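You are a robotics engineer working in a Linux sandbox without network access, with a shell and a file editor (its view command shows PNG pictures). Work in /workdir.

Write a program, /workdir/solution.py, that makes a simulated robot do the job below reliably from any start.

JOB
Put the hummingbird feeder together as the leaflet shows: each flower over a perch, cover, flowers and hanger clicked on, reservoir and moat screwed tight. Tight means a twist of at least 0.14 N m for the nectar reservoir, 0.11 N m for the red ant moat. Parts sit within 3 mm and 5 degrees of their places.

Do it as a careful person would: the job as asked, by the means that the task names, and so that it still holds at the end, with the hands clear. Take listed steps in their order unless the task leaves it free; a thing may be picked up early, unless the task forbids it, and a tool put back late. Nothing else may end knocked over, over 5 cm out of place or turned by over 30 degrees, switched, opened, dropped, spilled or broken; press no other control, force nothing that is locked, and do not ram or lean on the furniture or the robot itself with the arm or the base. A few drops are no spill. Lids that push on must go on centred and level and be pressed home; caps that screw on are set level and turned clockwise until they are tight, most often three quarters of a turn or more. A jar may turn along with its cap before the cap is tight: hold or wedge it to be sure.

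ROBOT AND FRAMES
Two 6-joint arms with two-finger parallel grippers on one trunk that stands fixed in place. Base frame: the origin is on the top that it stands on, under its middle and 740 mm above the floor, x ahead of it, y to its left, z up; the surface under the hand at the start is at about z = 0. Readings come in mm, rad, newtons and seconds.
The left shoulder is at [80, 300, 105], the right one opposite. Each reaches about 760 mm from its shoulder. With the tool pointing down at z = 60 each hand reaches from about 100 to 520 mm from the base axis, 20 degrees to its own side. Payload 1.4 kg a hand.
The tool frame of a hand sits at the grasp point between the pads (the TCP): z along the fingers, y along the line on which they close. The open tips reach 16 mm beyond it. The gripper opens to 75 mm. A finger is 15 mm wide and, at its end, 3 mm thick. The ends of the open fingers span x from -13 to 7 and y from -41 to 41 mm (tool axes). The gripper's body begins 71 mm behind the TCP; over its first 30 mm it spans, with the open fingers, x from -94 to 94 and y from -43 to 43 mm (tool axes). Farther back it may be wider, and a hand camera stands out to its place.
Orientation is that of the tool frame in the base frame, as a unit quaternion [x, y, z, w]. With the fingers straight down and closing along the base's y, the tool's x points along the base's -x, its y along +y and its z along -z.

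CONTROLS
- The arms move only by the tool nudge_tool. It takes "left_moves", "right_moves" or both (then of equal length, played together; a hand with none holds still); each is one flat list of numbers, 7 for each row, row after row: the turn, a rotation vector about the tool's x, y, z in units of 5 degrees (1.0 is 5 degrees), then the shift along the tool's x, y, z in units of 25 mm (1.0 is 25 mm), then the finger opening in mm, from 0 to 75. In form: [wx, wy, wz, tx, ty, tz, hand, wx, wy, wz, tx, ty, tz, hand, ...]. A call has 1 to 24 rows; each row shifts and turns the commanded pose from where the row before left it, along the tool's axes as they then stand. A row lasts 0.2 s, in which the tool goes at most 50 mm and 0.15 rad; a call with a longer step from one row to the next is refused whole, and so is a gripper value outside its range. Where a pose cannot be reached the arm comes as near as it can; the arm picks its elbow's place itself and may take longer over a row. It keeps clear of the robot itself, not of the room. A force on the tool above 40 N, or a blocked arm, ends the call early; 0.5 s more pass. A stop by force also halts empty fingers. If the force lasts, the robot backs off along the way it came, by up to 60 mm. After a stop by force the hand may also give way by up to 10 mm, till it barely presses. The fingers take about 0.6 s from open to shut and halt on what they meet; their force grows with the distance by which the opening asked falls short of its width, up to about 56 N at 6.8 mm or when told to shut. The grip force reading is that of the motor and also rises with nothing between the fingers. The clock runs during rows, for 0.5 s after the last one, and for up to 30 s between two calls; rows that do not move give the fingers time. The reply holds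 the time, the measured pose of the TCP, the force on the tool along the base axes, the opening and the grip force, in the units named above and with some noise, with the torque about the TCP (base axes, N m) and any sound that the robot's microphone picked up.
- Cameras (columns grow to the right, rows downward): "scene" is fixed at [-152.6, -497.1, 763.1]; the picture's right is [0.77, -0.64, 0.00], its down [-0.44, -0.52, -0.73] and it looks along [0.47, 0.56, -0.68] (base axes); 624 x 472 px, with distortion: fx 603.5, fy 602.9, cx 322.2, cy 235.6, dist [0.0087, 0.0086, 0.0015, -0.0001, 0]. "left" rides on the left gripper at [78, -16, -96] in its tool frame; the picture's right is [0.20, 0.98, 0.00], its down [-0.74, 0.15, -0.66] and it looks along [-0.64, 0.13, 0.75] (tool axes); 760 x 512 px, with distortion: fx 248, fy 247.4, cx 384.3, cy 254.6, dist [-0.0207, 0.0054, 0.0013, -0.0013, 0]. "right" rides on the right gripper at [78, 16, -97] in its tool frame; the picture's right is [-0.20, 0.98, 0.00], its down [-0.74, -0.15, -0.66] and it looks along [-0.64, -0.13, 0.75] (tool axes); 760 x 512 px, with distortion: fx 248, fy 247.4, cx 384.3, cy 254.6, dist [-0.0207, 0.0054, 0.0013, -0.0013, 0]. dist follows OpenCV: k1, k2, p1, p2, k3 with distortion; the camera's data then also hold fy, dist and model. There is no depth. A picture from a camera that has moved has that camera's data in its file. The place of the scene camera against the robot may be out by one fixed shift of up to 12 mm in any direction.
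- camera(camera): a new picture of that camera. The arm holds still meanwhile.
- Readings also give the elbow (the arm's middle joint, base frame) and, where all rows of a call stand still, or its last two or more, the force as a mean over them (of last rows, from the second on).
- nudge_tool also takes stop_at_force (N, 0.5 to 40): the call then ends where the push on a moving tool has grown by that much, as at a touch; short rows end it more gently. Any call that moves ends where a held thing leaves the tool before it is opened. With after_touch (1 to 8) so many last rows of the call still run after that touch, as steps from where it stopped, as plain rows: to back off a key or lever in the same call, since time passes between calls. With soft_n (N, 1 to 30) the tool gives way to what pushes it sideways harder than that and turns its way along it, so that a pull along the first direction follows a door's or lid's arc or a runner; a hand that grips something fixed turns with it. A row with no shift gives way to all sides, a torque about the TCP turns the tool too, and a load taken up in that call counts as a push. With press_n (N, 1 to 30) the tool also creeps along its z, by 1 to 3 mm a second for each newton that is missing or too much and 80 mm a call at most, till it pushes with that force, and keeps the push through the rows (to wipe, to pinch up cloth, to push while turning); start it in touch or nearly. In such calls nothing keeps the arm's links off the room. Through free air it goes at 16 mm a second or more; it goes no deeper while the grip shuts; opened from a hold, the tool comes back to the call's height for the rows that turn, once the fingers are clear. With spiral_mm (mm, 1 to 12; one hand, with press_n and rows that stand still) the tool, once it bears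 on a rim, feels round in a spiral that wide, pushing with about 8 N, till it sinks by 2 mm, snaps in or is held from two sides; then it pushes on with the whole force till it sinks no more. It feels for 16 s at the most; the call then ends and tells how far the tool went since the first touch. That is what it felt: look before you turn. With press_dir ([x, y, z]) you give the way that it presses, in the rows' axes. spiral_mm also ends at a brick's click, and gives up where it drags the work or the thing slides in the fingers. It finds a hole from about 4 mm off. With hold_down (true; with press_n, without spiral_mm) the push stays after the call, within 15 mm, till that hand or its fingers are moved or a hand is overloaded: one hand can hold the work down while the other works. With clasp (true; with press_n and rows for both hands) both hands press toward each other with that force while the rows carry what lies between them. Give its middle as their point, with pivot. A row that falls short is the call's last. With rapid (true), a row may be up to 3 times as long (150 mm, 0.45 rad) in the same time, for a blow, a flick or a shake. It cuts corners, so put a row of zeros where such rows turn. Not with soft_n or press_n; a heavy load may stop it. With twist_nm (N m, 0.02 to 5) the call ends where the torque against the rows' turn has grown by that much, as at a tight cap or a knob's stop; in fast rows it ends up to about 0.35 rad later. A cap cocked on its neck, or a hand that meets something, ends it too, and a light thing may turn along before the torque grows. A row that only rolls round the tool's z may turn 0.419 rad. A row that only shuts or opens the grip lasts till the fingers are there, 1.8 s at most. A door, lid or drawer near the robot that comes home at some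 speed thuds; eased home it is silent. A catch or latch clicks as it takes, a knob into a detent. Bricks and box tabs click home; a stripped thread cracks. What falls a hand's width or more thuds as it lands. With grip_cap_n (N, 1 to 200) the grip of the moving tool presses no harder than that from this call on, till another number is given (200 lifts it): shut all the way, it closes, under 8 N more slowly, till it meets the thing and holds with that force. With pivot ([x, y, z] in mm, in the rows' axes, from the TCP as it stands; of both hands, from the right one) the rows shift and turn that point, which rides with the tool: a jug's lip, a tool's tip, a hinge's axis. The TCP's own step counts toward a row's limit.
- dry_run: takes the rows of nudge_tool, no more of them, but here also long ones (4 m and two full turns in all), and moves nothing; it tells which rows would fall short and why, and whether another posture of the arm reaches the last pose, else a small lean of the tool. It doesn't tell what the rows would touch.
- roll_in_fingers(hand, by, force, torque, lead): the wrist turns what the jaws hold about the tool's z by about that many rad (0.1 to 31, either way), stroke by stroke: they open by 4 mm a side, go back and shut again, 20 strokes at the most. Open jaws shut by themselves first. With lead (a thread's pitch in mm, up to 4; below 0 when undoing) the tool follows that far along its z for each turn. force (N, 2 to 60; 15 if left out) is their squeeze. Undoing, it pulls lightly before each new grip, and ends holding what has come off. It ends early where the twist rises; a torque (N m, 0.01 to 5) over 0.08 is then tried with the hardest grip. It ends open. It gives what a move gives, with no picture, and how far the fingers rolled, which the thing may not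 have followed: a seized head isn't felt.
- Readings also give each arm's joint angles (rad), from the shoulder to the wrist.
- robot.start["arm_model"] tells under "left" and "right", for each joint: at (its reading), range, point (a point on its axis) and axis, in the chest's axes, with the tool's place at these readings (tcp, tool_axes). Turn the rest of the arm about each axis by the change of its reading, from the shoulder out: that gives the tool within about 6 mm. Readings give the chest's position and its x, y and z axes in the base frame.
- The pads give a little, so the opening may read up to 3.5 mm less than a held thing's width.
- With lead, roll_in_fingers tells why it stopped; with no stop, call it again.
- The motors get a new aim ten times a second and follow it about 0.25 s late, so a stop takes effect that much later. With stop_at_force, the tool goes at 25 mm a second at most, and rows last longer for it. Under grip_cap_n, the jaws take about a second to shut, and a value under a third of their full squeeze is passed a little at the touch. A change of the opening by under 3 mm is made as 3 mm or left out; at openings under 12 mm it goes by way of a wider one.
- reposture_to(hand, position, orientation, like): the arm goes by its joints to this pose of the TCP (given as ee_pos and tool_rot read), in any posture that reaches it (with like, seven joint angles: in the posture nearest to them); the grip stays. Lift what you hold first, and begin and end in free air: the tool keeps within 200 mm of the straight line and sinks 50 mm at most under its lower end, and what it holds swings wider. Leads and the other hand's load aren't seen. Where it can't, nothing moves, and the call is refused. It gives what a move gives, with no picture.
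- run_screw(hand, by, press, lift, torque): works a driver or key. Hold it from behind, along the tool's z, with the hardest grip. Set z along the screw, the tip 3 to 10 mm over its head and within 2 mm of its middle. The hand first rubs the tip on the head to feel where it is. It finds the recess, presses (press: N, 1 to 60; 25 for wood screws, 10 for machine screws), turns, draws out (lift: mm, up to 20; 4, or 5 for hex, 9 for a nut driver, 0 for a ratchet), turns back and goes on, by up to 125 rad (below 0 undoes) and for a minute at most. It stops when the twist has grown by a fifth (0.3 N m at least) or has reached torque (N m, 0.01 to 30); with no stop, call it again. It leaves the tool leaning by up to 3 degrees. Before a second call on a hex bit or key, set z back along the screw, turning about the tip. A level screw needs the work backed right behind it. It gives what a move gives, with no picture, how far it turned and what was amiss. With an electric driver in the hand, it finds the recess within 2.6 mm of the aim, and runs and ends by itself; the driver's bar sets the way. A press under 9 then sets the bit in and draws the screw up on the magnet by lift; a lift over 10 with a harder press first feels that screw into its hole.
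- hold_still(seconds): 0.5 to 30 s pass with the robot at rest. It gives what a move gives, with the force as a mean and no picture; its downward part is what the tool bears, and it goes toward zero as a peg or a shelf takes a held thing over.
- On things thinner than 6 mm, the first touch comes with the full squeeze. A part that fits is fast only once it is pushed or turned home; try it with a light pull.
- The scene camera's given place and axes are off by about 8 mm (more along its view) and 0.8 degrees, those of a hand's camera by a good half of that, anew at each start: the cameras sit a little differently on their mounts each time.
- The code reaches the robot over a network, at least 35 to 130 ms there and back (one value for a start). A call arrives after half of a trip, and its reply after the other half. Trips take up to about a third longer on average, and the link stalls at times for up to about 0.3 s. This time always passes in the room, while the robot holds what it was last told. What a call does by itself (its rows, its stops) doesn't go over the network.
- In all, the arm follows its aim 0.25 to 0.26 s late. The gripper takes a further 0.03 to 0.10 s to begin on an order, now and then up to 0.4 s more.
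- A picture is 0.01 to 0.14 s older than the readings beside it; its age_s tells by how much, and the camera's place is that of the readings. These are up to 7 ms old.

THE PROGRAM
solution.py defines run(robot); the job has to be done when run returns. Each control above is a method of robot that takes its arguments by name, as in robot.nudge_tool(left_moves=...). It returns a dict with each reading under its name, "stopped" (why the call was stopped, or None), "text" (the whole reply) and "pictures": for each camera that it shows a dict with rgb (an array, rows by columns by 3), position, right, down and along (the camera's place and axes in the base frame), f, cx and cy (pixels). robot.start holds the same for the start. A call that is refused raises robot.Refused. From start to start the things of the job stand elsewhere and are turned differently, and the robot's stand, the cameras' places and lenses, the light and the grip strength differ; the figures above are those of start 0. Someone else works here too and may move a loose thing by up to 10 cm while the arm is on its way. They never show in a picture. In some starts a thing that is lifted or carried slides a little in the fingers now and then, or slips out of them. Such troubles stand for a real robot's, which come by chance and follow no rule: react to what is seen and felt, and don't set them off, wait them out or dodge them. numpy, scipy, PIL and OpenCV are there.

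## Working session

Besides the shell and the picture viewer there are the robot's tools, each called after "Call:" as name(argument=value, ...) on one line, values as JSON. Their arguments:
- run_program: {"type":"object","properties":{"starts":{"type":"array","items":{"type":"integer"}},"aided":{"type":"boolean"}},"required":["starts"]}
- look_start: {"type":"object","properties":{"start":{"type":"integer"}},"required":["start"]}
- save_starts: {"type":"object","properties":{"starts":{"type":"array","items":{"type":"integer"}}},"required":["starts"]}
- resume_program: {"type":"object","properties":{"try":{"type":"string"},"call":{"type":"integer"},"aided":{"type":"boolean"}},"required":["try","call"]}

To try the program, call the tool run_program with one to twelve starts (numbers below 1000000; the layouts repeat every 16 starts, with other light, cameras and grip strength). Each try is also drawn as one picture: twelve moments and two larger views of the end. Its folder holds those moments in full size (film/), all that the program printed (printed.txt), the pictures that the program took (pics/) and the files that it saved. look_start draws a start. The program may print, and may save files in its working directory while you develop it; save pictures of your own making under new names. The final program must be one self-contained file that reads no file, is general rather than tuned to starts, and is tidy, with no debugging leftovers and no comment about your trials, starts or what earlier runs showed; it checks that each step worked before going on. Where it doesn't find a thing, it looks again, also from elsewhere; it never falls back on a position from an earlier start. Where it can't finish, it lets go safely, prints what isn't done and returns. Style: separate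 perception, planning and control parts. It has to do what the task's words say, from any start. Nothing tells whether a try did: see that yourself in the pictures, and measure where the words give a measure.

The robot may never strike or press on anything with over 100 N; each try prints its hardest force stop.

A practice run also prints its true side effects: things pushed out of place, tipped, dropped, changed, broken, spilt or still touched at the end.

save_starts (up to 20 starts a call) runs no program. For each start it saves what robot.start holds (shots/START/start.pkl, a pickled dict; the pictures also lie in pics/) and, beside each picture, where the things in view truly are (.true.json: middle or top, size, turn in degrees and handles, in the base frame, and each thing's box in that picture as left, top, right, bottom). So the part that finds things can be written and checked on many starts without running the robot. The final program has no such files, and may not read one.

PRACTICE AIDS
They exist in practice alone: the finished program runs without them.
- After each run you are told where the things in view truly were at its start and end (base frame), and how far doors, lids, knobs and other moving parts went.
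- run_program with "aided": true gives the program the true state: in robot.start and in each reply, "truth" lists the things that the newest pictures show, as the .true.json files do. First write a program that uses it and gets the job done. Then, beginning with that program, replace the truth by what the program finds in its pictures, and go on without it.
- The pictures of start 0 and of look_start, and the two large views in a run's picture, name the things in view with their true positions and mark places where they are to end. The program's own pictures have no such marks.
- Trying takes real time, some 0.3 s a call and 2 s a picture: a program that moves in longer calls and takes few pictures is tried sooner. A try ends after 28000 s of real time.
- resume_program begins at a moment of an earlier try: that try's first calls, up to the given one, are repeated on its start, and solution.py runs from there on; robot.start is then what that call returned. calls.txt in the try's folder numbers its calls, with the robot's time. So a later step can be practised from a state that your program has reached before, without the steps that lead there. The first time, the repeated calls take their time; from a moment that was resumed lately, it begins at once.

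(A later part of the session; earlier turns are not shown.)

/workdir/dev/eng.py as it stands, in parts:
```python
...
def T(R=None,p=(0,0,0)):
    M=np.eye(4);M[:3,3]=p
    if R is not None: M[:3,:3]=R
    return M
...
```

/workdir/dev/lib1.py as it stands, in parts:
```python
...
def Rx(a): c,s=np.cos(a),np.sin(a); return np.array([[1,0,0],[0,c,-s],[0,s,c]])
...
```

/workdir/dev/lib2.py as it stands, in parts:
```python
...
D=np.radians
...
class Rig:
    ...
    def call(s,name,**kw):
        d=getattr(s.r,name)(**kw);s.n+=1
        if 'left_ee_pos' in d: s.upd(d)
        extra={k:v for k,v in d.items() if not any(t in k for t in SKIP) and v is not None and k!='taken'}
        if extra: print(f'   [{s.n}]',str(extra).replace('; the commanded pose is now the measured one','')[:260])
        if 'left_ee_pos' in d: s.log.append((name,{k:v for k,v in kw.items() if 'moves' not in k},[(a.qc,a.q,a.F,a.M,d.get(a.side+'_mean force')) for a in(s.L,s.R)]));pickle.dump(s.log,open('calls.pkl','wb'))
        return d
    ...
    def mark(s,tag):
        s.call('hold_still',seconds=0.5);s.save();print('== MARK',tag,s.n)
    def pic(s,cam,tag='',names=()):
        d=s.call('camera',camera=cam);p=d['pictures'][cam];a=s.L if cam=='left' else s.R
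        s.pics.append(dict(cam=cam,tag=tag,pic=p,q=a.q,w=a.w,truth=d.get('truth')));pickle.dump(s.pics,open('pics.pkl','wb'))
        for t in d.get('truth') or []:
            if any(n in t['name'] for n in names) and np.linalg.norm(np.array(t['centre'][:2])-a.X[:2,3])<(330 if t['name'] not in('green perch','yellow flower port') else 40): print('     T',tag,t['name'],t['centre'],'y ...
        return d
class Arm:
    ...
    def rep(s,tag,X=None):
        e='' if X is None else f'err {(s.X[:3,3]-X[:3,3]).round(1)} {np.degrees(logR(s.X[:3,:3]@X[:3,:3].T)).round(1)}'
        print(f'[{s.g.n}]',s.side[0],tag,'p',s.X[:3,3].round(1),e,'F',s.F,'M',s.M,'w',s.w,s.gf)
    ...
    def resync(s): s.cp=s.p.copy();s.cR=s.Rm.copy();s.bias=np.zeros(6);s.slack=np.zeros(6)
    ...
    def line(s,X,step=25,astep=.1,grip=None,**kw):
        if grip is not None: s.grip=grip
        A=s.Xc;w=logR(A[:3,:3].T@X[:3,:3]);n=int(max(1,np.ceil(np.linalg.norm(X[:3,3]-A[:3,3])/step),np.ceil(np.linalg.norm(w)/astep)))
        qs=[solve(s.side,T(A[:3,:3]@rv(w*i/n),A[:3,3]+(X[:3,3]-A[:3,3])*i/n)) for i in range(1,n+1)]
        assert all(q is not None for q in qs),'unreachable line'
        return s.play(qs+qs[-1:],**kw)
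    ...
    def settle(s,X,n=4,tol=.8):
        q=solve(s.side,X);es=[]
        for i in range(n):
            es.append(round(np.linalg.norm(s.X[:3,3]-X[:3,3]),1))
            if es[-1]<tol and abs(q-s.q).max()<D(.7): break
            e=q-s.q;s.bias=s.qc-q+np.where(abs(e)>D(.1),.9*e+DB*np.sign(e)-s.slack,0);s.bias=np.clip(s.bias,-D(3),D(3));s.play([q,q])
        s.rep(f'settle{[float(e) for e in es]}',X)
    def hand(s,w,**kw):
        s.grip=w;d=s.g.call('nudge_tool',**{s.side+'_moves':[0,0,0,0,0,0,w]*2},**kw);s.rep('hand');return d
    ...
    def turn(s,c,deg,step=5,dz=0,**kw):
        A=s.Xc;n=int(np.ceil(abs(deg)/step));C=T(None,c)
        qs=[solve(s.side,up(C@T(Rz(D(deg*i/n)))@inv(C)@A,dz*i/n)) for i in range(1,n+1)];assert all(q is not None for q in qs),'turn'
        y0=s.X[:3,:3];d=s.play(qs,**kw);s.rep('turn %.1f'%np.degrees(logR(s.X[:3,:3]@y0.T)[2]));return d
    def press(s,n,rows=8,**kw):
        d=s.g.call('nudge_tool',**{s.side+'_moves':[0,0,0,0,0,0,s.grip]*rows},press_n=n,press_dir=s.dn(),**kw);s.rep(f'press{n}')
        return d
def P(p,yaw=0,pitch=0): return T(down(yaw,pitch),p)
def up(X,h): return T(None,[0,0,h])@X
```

Call:
resume_program(try="016_start0", call=245, aided=true)

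```text
start 0: the program crashed; ended at 353 s after 12 calls; force stops 0; side effects: none; picture: runs/020_start0/film.png
truly, at the start (base frame, mm): feeder basin middle [250.0, 21.0, 13.0], turned -64.0 degrees; white baffle ring middle [422.0, 457.0, 9.0], turned -120.0 degrees; green perch middle [169.0, 316.0, 10.0], turned 160.0 degrees; green perch middle [328.0, 389.0, 10.0], turned 97.0 degrees; green perch middle [349.0, -336.0, 10.0], turned 141.0 degrees; green perch middle [431.0, 35.0, 10.0], turned -166.0 degrees; feeder cover middle [364.0, 266.0, 15.0], turned -87.0 degrees; yellow flower port middle [219.0, 187.0, 11.0], turned -86.0 degrees; yellow flower port middle [216.0, -201.0, 11.0], turned -122.0 degrees; yellow flower port middle [419.0, 105.0, 11.0], turned -137.0 degrees; yellow flower port middle [360.0, -244.0, 11.0], turned -26.0 degrees; nectar reservoir middle [155.0, -69.0, 29.0], turned -58.0 degrees; red ant moat middle [445.0, -286.0, 20.0], turned -120.0 degrees; hanger middle [447.0, -42.0, 8.0], turned 2.0 degrees; drying block middle [410.0, -150.0, 13.0], turned -90.0 degrees; leaflet middle [614.0, 20.0, 133.0], turned -90.0 degrees
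truly, at the end (base frame, mm): feeder basin middle [242.0, 66.0, 13.0], turned 86.0 degrees; white baffle ring middle [243.0, 65.0, 13.0], turned -42.0 degrees; green perch middle [169.0, 316.0, 10.0], turned 160.0 degrees; green perch middle [178.0, 140.0, 14.0], turned 131.0 degrees; green perch middle [349.0, -336.0, 10.0], turned 141.0 degrees; green perch middle [431.0, 35.0, 10.0], turned -166.0 degrees; feeder cover middle [242.0, 66.0, 34.0], turned -2.0 degrees; yellow flower port middle [219.0, 187.0, 11.0], turned -86.0 degrees; yellow flower port middle [216.0, -201.0, 11.0], turned -122.0 degrees; yellow flower port middle [419.0, 105.0, 11.0], turned -137.0 degrees; yellow flower port middle [360.0, -244.0, 11.0], turned -26.0 degrees; nectar reservoir middle [242.0, 66.0, 107.0], turned 42.0 degrees; red ant moat middle [445.0, -286.0, 20.0], turned -120.0 degrees; hanger middle [447.0, -42.0, 8.0], turned 2.0 degrees; drying block middle [410.0, -150.0, 13.0], turned -90.0 degrees; leaflet middle [614.0, 20.0, 133.0], turned -90.0 degrees
[248] l settle[10.1, 1.5, 1.2] p [241.8  66.3 150.1] err [-0.2  0.3  0.1] [ 0.2 -0.  -0.1] F [-0.3  1.   0.6] M [ 0.02 -0.05 -0.01] w 75.0 0.1
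[249] l hand p [241.7  66.5 150. ]  F [-1.8  2.8  1.4] M [-0.26 -0.28  0.1 ] w 56.6 56.3
[252] l h2 p [241.6  65.8 150. ]  F [2.6 1.  7.9] M [-0.43 -0.23  0.11] w 56.6 56.2
[253] l h4 p [241.6  66.6 149.7]  F [ 5.5 -0.9 13.7] M [0.05 0.23 0.  ] w 56.6 55.5
[255] l hand p [240.5  65.6 149.6]  F [-0.2  0.8  0.3] M [ 0.01 -0.04  0.  ] w 74.5 0.2
     T free feeder basin [242.0, 66.0, 13.0] yaw 86.0 tilt 0 [0.0, 26.0]
     T free feeder cover [242.0, 66.0, 34.0] yaw -2.0 tilt 0 [19.0, 48.0]
     T free nectar reservoir [242.0, 66.0, 107.0] yaw 42.0 tilt 0 [32.0, 181.0]
Traceback (most recent call last):
  File "solution.py", line 12, in run
    L.settle(P(B+[0,0,148],yaw,0),3);L.hand(0,grip_cap_n=25);X=L.Xc
    ~~~~~~~~^^^^^^^^^^^^^^^^^^^^^^^^
  File "/workdir/dev/lib2.py", line 104, in settle
    e=q-s.q;s.bias=s.qc-q+np.where(abs(e)>D(.1),.9*e+DB*np.sign(e)-s.slack,0);s.bias=np.clip(s.bias,-D(3),D(3));s.play([q,q])
                                                                                                                ~~~~~~^^^^^^^
  File "/workdir/dev/lib2.py", line 81, in play
    d=s.g.call('nudge_tool',**{s.side+'_moves':s.rows(qs[i:i+24])},**kw)
  File "/workdir/dev/lib2.py", line 44, in call
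    d=getattr(s.r,name)(**kw);s.n+=1
Refused: row 1 steps farther than a row can; nothing moved
```

```bash
cd /workdir; head -16 $(ls -d runs/* | tail -1)/printed.txt | cut -c1-300
```

```text
[248] l settle[10.1, 1.5, 1.2] p [241.8  66.3 150.1] err [-0.2  0.3  0.1] [ 0.2 -0.  -0.1] F [-0.3  1.   0.6] M [ 0.02 -0.05 -0.01] w 75.0 0.1
[249] l hand p [241.7  66.5 150. ]  F [-1.8  2.8  1.4] M [-0.26 -0.28  0.1 ] w 56.6 56.3
[252] l h2 p [241.6  65.8 150. ]  F [2.6 1.  7.9] M [-0.43 -0.23  0.11] w 56.6 56.2
[253] l h4 p [241.6  66.6 149.7]  F [ 5.5 -0.9 13.7] M [0.05 0.23 0.  ] w 56.6 55.5
[255] l hand p [240.5  65.6 149.6]  F [-0.2  0.8  0.3] M [ 0.01 -0.04  0.  ] w 74.5 0.2
     T free feeder basin [242.0, 66.0, 13.0] yaw 86.0 tilt 0 [0.0, 26.0]
     T free feeder cover [242.0, 66.0, 34.0] yaw -2.0 tilt 0 [19.0, 48.0]
     T free nectar reservoir [242.0, 66.0, 107.0] yaw 42.0 tilt 0 [32.0, 181.0]
Traceback (most recent call last):
  File "solution.py", line 12, in run
    L.settle(P(B+[0,0,148],yaw,0),3);L.hand(0,grip_cap_n=25);X=L.Xc
    ~~~~~~~~^^^^^^^^^^^^^^^^^^^^^^^^
```

```bash
cd /workdir; cat > solution.py <<'EOF'
import sys;sys.path.insert(0,'/workdir/dev')
from lib2 import *
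def pol(r,a): return np.array([r*np.cos(D(a)),r*np.sin(D(a)),0])
def run(robot):
    g=Rig(robot,('016_start0',245));L,R=g.L,g.R
    B=np.array([242,66,0.]);yaw=-52
    def mom(tag):
        g.call('hold_still',seconds=.5);F=np.array(g.d['left_mean force']);print(tag,F.round(1),L.M,'Msnap',(L.M+np.cross([0,0,.125],F)).round(2),np.degrees(L.q-L.qc).round(1))
    L.turn(B,-60,6);X=P(B+[0,0,148],yaw,0)
    L.settle(X,3);L.hand(0,grip_cap_n=40)
    X=L.Xc;X=up(X,-5);L.line(X,2);mom('down');popped=False
    for a in np.arange(1,10,1.):
        d=L.line(X@T(Rx(D(a))));mom(f'tilt{a}')
        if d.get('heard') or g.d.get('heard'): break
    g.pic('right','tilted',['cover','basin'])
    L.line(up(X,5));L.hand(75);g.pic('right','free',['cover','basin'])
    L.settle(P(B+[0,0,148],yaw,0),3);L.hand(0,grip_cap_n=25);X=L.Xc
    for h in(3,6,9,12,15,6,0): L.line(up(X,-h));L.rep(f'h{h}')
    L.line(up(X,8),3);L.rep('lift');g.pic('right','lift',['basin','cover'])
    for h in(0,-3,-6,-9,-12,0): L.line(up(X,h),3);L.rep(f'h{h}')
    g.pic('right','turn',['basin','cover'])
    g.mark('tight')
EOF
```

```text
(no output)
```

Call:
resume_program(try="016_start0", call=245, aided=true)

```text
start 0: the program crashed; ended at 375 s after 30 calls; force stops 0; side effects: hb bottle is still touched; picture: runs/021_start0/film.png
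truly, at the start (base frame, mm): feeder basin middle [250.0, 21.0, 13.0], turned -64.0 degrees; white baffle ring middle [422.0, 457.0, 9.0], turned -120.0 degrees; green perch middle [169.0, 316.0, 10.0], turned 160.0 degrees; green perch middle [328.0, 389.0, 10.0], turned 97.0 degrees; green perch middle [349.0, -336.0, 10.0], turned 141.0 degrees; green perch middle [431.0, 35.0, 10.0], turned -166.0 degrees; feeder cover middle [364.0, 266.0, 15.0], turned -87.0 degrees; yellow flower port middle [219.0, 187.0, 11.0], turned -86.0 degrees; yellow flower port middle [216.0, -201.0, 11.0], turned -122.0 degrees; yellow flower port middle [419.0, 105.0, 11.0], turned -137.0 degrees; yellow flower port middle [360.0, -244.0, 11.0], turned -26.0 degrees; nectar reservoir middle [155.0, -69.0, 29.0], turned -58.0 degrees; red ant moat middle [445.0, -286.0, 20.0], turned -120.0 degrees; hanger middle [447.0, -42.0, 8.0], turned 2.0 degrees; drying block middle [410.0, -150.0, 13.0], turned -90.0 degrees; leaflet middle [614.0, 20.0, 133.0], turned -90.0 degrees
truly, at the end (base frame, mm): feeder basin middle [242.0, 66.0, 13.0], turned 86.0 degrees; white baffle ring middle [243.0, 66.0, 13.0], turned -42.0 degrees; green perch middle [169.0, 316.0, 10.0], turned 160.0 degrees; green perch middle [178.0, 140.0, 14.0], turned 131.0 degrees; green perch middle [349.0, -336.0, 10.0], turned 141.0 degrees; green perch middle [431.0, 35.0, 10.0], turned -166.0 degrees; feeder cover middle [242.0, 66.0, 36.0], turned -2.0 degrees; yellow flower port middle [219.0, 187.0, 11.0], turned -86.0 degrees; yellow flower port middle [216.0, -201.0, 11.0], turned -122.0 degrees; yellow flower port middle [419.0, 105.0, 11.0], turned -137.0 degrees; yellow flower port middle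 [360.0, -244.0, 11.0], turned -26.0 degrees; nectar reservoir middle [243.0, 66.0, 109.0], turned 42.0 degrees; red ant moat middle [445.0, -286.0, 20.0], turned -120.0 degrees; hanger middle [447.0, -42.0, 8.0], turned 2.0 degrees; drying block middle [410.0, -150.0, 13.0], turned -90.0 degrees; leaflet middle [614.0, 20.0, 133.0], turned -90.0 degrees
1  0.6  0.2] [-0.1  0.1  0.1] F [ 1.1 -1.3  0. ] M [ 0.02 -0.05  0.  ] w 75.0 0.1
[250] l hand p [241.5  66.9 148.3]  F [ 1.6 -1.5 -0.5] M [-0.01  0.06  0.  ] w 56.8 33.7
down [ 3.7 -3.  13.2] [ 0.09  0.   -0.01] Msnap [ 0.47  0.46 -0.01] [ 0.3 -0.4 -0.3 -0.1 -0.3  0.7]
tilt1.0 [ 2.6 -2.4 11.4] [ 0.11 -0.06 -0.07] Msnap [ 0.41  0.26 -0.07] [-0.  -0.3 -0.2 -0.1 -1.2  0.2]
tilt2.0 [ 1.3 -5.  13. ] [ 0.53 -0.49 -0.13] Msnap [ 1.15 -0.33 -0.13] [-0.2 -0.5 -0.1 -0.2 -2.  -0.2]
tilt3.0 [-2.8 -1.8  9.4] [ 0.49 -0.84 -0.11] Msnap [ 0.72 -1.19 -0.11] [-0.5 -0.3 -0.4 -0.  -2.9 -0.5]
   [259] {'heard': 'pop'}
tilt4.0 [ 0.9 -2.5 14.6] [ 0.26 -0.68 -0.08] Msnap [ 0.57 -0.57 -0.08] [-0.4 -0.4 -0.3  0.  -3.1 -0.2]
     T tilted feeder basin [242.0, 66.0, 13.0] yaw 86.0 tilt 0 [0.0, 26.0]
     T tilted feeder cover [242.0, 67.0, 35.0] yaw -2.0 tilt 1 [18.0, 51.0]
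[263] l hand p [239.7  65.1 149.3]  F [-0.9  1.4 -0.9] M [-0.01 -0.03 -0.05] w 74.8 0.1
     T free feeder basin [242.0, 66.0, 13.0] yaw 86.0 tilt 0 [0.0, 26.0]
     T free feeder cover [242.0, 66.0, 35.0] yaw -2.0 tilt 0 [20.0, 49.0]
[267] l settle[2.8, 1.7, 1.8] p [241.8  64.2 147.6] err [-0.2 -1.8 -0.4] [-0.1  0.  -0.2] F [-1.6  1.7 -2.7] M [-0.02  0.03  0.  ] w 74.8 0.1
[268] l hand p [242.2  64.3 146.7]  F [ 1.1 -1.1  0.2] M [0.   0.   0.06] w 56.8 22.2
[269] l h3 p [242.5  64.9 146.4]  F [ 2.5 -2.6  7.7] M [-0.11  0.11  0.06] w 56.8 21.6
[270] l h6 p [242.9  65.5 145.9]  F [ 2.6 -2.9 12.1] M [0.02 0.09 0.07] w 56.8 22.3
[271] l h9 p [242.3  66.2 144.9]  F [ 3.4 -4.4 19.6] M [0.03 0.17 0.05] w 56.8 21.8
[272] l h12 p [242.1  65.8 143.7]  F [ 2.1 -2.2 21.9] M [-0.14 -0.08  0.04] w 56.8 22.3
[273] l h15 p [240.8  66.4 142.6]  F [ 3.6 -4.  28.3] M [ 0.03 -0.02 -0.04] w 56.8 22.9
[274] l h6 p [243.   65.6 145.6]  F [ 0.1  0.6 10.6] M [-0.04  0.06  0.01] w 56.8 22.1
[275] l h0 p [244.   64.5 147.2]  F [-2.8  2.1 -0.7] M [-0.02  0.01  0.  ] w 56.8 22.2
Traceback (most recent call last):
  File "solution.py", line 19, in run
    L.line(up(X,8),3);L.rep('lift');g.pic('right','lift',['basin','cover'])
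    ~~~~~~^^^^^^^^^^^
  File "/workdir/dev/lib2.py", line 88, in line
    assert all(q is not None for q in qs),'unreachable line'
           ~~~^^^^^^^^^^^^^^^^^^^^^^^^^^^
AssertionError: unreachable line
```

```bash
cd /workdir; head -22 $(ls -d runs/* | tail -1)/printed.txt | cut -c1-300
```

```text
[246] l turn -58.3 p [245.4  72.1 150.8]  F [-0.9  1.5 -1. ] M [-0.02  0.02  0.02] w 75.0 0.1
[249] l settle[7.5, 3.4, 1.7] p [241.9  66.6 148.2] err [-0.1  0.6  0.2] [-0.1  0.1  0.1] F [ 1.1 -1.3  0. ] M [ 0.02 -0.05  0.  ] w 75.0 0.1
[250] l hand p [241.5  66.9 148.3]  F [ 1.6 -1.5 -0.5] M [-0.01  0.06  0.  ] w 56.8 33.7
down [ 3.7 -3.  13.2] [ 0.09  0.   -0.01] Msnap [ 0.47  0.46 -0.01] [ 0.3 -0.4 -0.3 -0.1 -0.3  0.7]
tilt1.0 [ 2.6 -2.4 11.4] [ 0.11 -0.06 -0.07] Msnap [ 0.41  0.26 -0.07] [-0.  -0.3 -0.2 -0.1 -1.2  0.2]
tilt2.0 [ 1.3 -5.  13. ] [ 0.53 -0.49 -0.13] Msnap [ 1.15 -0.33 -0.13] [-0.2 -0.5 -0.1 -0.2 -2.  -0.2]
tilt3.0 [-2.8 -1.8  9.4] [ 0.49 -0.84 -0.11] Msnap [ 0.72 -1.19 -0.11] [-0.5 -0.3 -0.4 -0.  -2.9 -0.5]
   [259] {'heard': 'pop'}
tilt4.0 [ 0.9 -2.5 14.6] [ 0.26 -0.68 -0.08] Msnap [ 0.57 -0.57 -0.08] [-0.4 -0.4 -0.3  0.  -3.1 -0.2]
     T tilted feeder basin [242.0, 66.0, 13.0] yaw 86.0 tilt 0 [0.0, 26.0]
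     T tilted feeder cover [242.0, 67.0, 35.0] yaw -2.0 tilt 1 [18.0, 51.0]
[263] l hand p [239.7  65.1 149.3]  F [-0.9  1.4 -0.9] M [-0.01 -0.03 -0.05] w 74.8 0.1
     T free feeder basin [242.0, 66.0, 13.0] yaw 86.0 tilt 0 [0.0, 26.0]
     T free feeder cover [242.0, 66.0, 35.0] yaw -2.0 tilt 0 [20.0, 49.0]
[267] l settle[2.8, 1.7, 1.8] p [241.8  64.2 147.6] err [-0.2 -1.8 -0.4] [-0.1  0.  -0.2] F [-1.6  1.7 -2.7] M [-0.02  0.03  0.  ] w 74.8 0.1
[268] l hand p [242.2  64.3 146.7]  F [ 1.1 -1.1  0.2] M [0.   0.   0.06] w 56.8 22.2
[269] l h3 p [242.5  64.9 146.4]  F [ 2.5 -2.6  7.7] M [-0.11  0.11  0.06] w 56.8 21.6
[270] l h6 p [242.9  65.5 145.9]  F [ 2.6 -2.9 12.1] M [0.02 0.09 0.07] w 56.8 22.3
[271] l h9 p [242.3  66.2 144.9]  F [ 3.4 -4.4 19.6] M [0.03 0.17 0.05] w 56.8 21.8
[272] l h12 p [242.1  65.8 143.7]  F [ 2.1 -2.2 21.9] M [-0.14 -0.08  0.04] w 56.8 22.3
[273] l h15 p [240.8  66.4 142.6]  F [ 3.6 -4.  28.3] M [ 0.03 -0.02 -0.04] w 56.8 22.9
[274] l h6 p [243.   65.6 145.6]  F [ 0.1  0.6 10.6] M [-0.04  0.06  0.01] w 56.8 22.1
```

```bash
cd /workdir; cat > solution.py <<'EOF'
import sys;sys.path.insert(0,'/workdir/dev')
from lib2 import *
def pol(r,a): return np.array([r*np.cos(D(a)),r*np.sin(D(a)),0])
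def run(robot):
    g=Rig(robot,('016_start0',245));L,R=g.L,g.R
    B=np.array([242,66,0.]);yaw=-52
    L.turn(B,-60,6);X=P(B+[0,0,136],yaw,0);L.line(X,3)
    L.settle(X,3);L.hand(0,grip_cap_n=40)
    X=L.Xc;X=up(X,-5);L.line(X,2)
    for a in np.arange(1,10,1.):
        d=L.line(X@T(Rx(D(a))));L.rep('tilt')
        if d.get('heard'): break
    L.line(up(X,5));L.hand(75);g.pic('right','free',['cover'])
    L.settle(P(B+[0,0,136],yaw,0),3);L.hand(0,grip_cap_n=40);X=L.Xc;g.mark('popped')
    L.press(30,spiral_mm=1);L.resync();g.pic('right','pressed',['basin','cover'])
    L.line(up(L.X,10),3);L.rep('lift');g.pic('right','lift',['basin','cover'])
    L.press(30,spiral_mm=2);L.resync();g.pic('right','pressed',['basin','cover'])
    L.line(up(L.X,10),3);L.rep('lift');g.pic('right','lift',['basin','cover'])
EOF
```

```text
(no output)
```

Call:
resume_program(try="016_start0", call=245, aided=true)

```text
start 0: the program ran to its end; ended at 403 s after 26 calls; force stops 0; side effects: hb bottle is still touched; picture: runs/022_start0/film.png
truly, at the start (base frame, mm): feeder basin middle [250.0, 21.0, 13.0], turned -64.0 degrees; white baffle ring middle [422.0, 457.0, 9.0], turned -120.0 degrees; green perch middle [169.0, 316.0, 10.0], turned 160.0 degrees; green perch middle [328.0, 389.0, 10.0], turned 97.0 degrees; green perch middle [349.0, -336.0, 10.0], turned 141.0 degrees; green perch middle [431.0, 35.0, 10.0], turned -166.0 degrees; feeder cover middle [364.0, 266.0, 15.0], turned -87.0 degrees; yellow flower port middle [219.0, 187.0, 11.0], turned -86.0 degrees; yellow flower port middle [216.0, -201.0, 11.0], turned -122.0 degrees; yellow flower port middle [419.0, 105.0, 11.0], turned -137.0 degrees; yellow flower port middle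 [360.0, -244.0, 11.0], turned -26.0 degrees; nectar reservoir middle [155.0, -69.0, 29.0], turned -58.0 degrees; red ant moat middle [445.0, -286.0, 20.0], turned -120.0 degrees; hanger middle [447.0, -42.0, 8.0], turned 2.0 degrees; drying block middle [410.0, -150.0, 13.0], turned -90.0 degrees; leaflet middle [614.0, 20.0, 133.0], turned -90.0 degrees
truly, at the end (base frame, mm): feeder basin middle [242.0, 65.0, 13.0], turned 86.0 degrees; white baffle ring middle [242.0, 65.0, 13.0], turned -42.0 degrees; green perch middle [169.0, 316.0, 10.0], turned 160.0 degrees; green perch middle [178.0, 139.0, 14.0], turned 131.0 degrees; green perch middle [349.0, -336.0, 10.0], turned 141.0 degrees; green perch middle [431.0, 35.0, 10.0], turned -166.0 degrees; feeder cover middle [242.0, 62.0, 40.0], turned -2.0 degrees; yellow flower port middle [219.0, 187.0, 11.0], turned -86.0 degrees; yellow flower port middle [216.0, -201.0, 11.0], turned -122.0 degrees; yellow flower port middle [419.0, 105.0, 11.0], turned -137.0 degrees; yellow flower port middle [360.0, -244.0, 11.0], turned -26.0 degrees; nectar reservoir middle [242.0, 62.0, 113.0], turned 42.0 degrees; red ant moat middle [445.0, -286.0, 20.0], turned -120.0 degrees; hanger middle [447.0, -42.0, 8.0], turned 2.0 degrees; drying block middle [410.0, -150.0, 13.0], turned -90.0 degrees; leaflet middle [614.0, 20.0, 133.0], turned -90.0 degrees
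[246] l turn -58.3 p [245.4  72.1 150.8]  F [-0.9  1.5 -1. ] M [-0.02  0.02  0.02] w 75.0 0.1
[250] l settle[7.1, 2.1, 1.8] p [242.   62.7 138.4] err [ 0.  -3.3  2.4] [-0.5 -0.4 -0.3] F [-0.7  1.5 -0.3] M [ 0.03 -0.02  0.03] w 75.0 0.0
[251] l hand p [242.7  62.  138.2]  F [-2.8  2.1  0.4] M [0.08 0.01 0.  ] w 56.6 35.8
[253] l tilt p [243.9  63.7 137.1]  F [ 2.4 -5.4 14.7] M [ 0.56 -0.21 -0.05] w 56.6 35.7
[254] l tilt p [244.4  63.4 137. ]  F [-0.5 -4.1 13.2] M [ 0.58 -0.74 -0.09] w 56.6 35.5
   [255] {'heard': 'pop'}
[255] l tilt p [244.6  65.1 138.2]  F [ 0.9 -3.9 15.9] M [ 0.39 -0.55 -0.11] w 56.6 35.7
[257] l hand p [242.4  61.8 138.5]  F [-0.7  0.9 -1. ] M [ 0.   -0.02 -0.03] w 74.8 0.1
     T free feeder cover [242.0, 65.0, 35.0] yaw -2.0 tilt 0 [20.0, 49.0]
[261] l settle[4.9, 2.0, 1.1] p [241.7  65.8 136.5] err [-0.3 -0.2  0.5] [-0.2  0.1  0.1] F [-1.   1.9 -1.9] M [-0.01  0.02  0.  ] w 74.8 0.0
[262] l hand p [242.6  65.6 136.5]  F [ 2.5 -2.8  3.8] M [ 0.06 -0.02 -0.03] w 56.6 33.5
== MARK popped 263
   [264] {'the left tool went since the first touch': [0.1, -0.1, -0.1]}
[264] l press30 p [241.9  65.  135.4]  F [ 0.5 -1.2  8.7] M [ 0.02 -0.08  0.01] w 56.6 34.1
     T pressed feeder basin [242.0, 65.0, 13.0] yaw 86.0 tilt 0 [0.0, 26.0]
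     T pressed feeder cover [242.0, 65.0, 35.0] yaw -2.0 tilt 0 [20.0, 49.0]
[266] l lift p [243.4  64.2 141.2]  F [-1.6  1.7 -3.4] M [-0.01 -0.01 -0.01] w 56.6 33.7
     T lift feeder basin [242.0, 65.0, 13.0] yaw 86.0 tilt 0 [0.0, 26.0]
     T lift feeder cover [243.0, 63.0, 40.0] yaw -2.0 tilt 0 [25.0, 55.0]
   [268] {'the left tool went since the first touch': [-0.6, -0.2, -0.1]}
[268] l press30 p [241.1  63.8 135.5]  F [ 1.7  1.  10.9] M [-0.16  0.12  0.11] w 56.6 33.7
     T pressed feeder basin [242.0, 65.0, 13.0] yaw 86.0 tilt 0 [0.0, 26.0]
     T pressed feeder cover [242.0, 65.0, 35.0] yaw -2.0 tilt 0 [20.0, 49.0]
[270] l lift p [241.7  61.3 141. ]  F [-1.7  2.3 -3.2] M [ 0.01  0.03 -0.02] w 56.6 33.6
     T lift feeder basin [242.0, 65.0, 13.0] yaw 86.0 tilt 0 [0.0, 26.0]
     T lift feeder cover [242.0, 62.0, 40.0] yaw -2.0 tilt 0 [25.0, 55.0]
```

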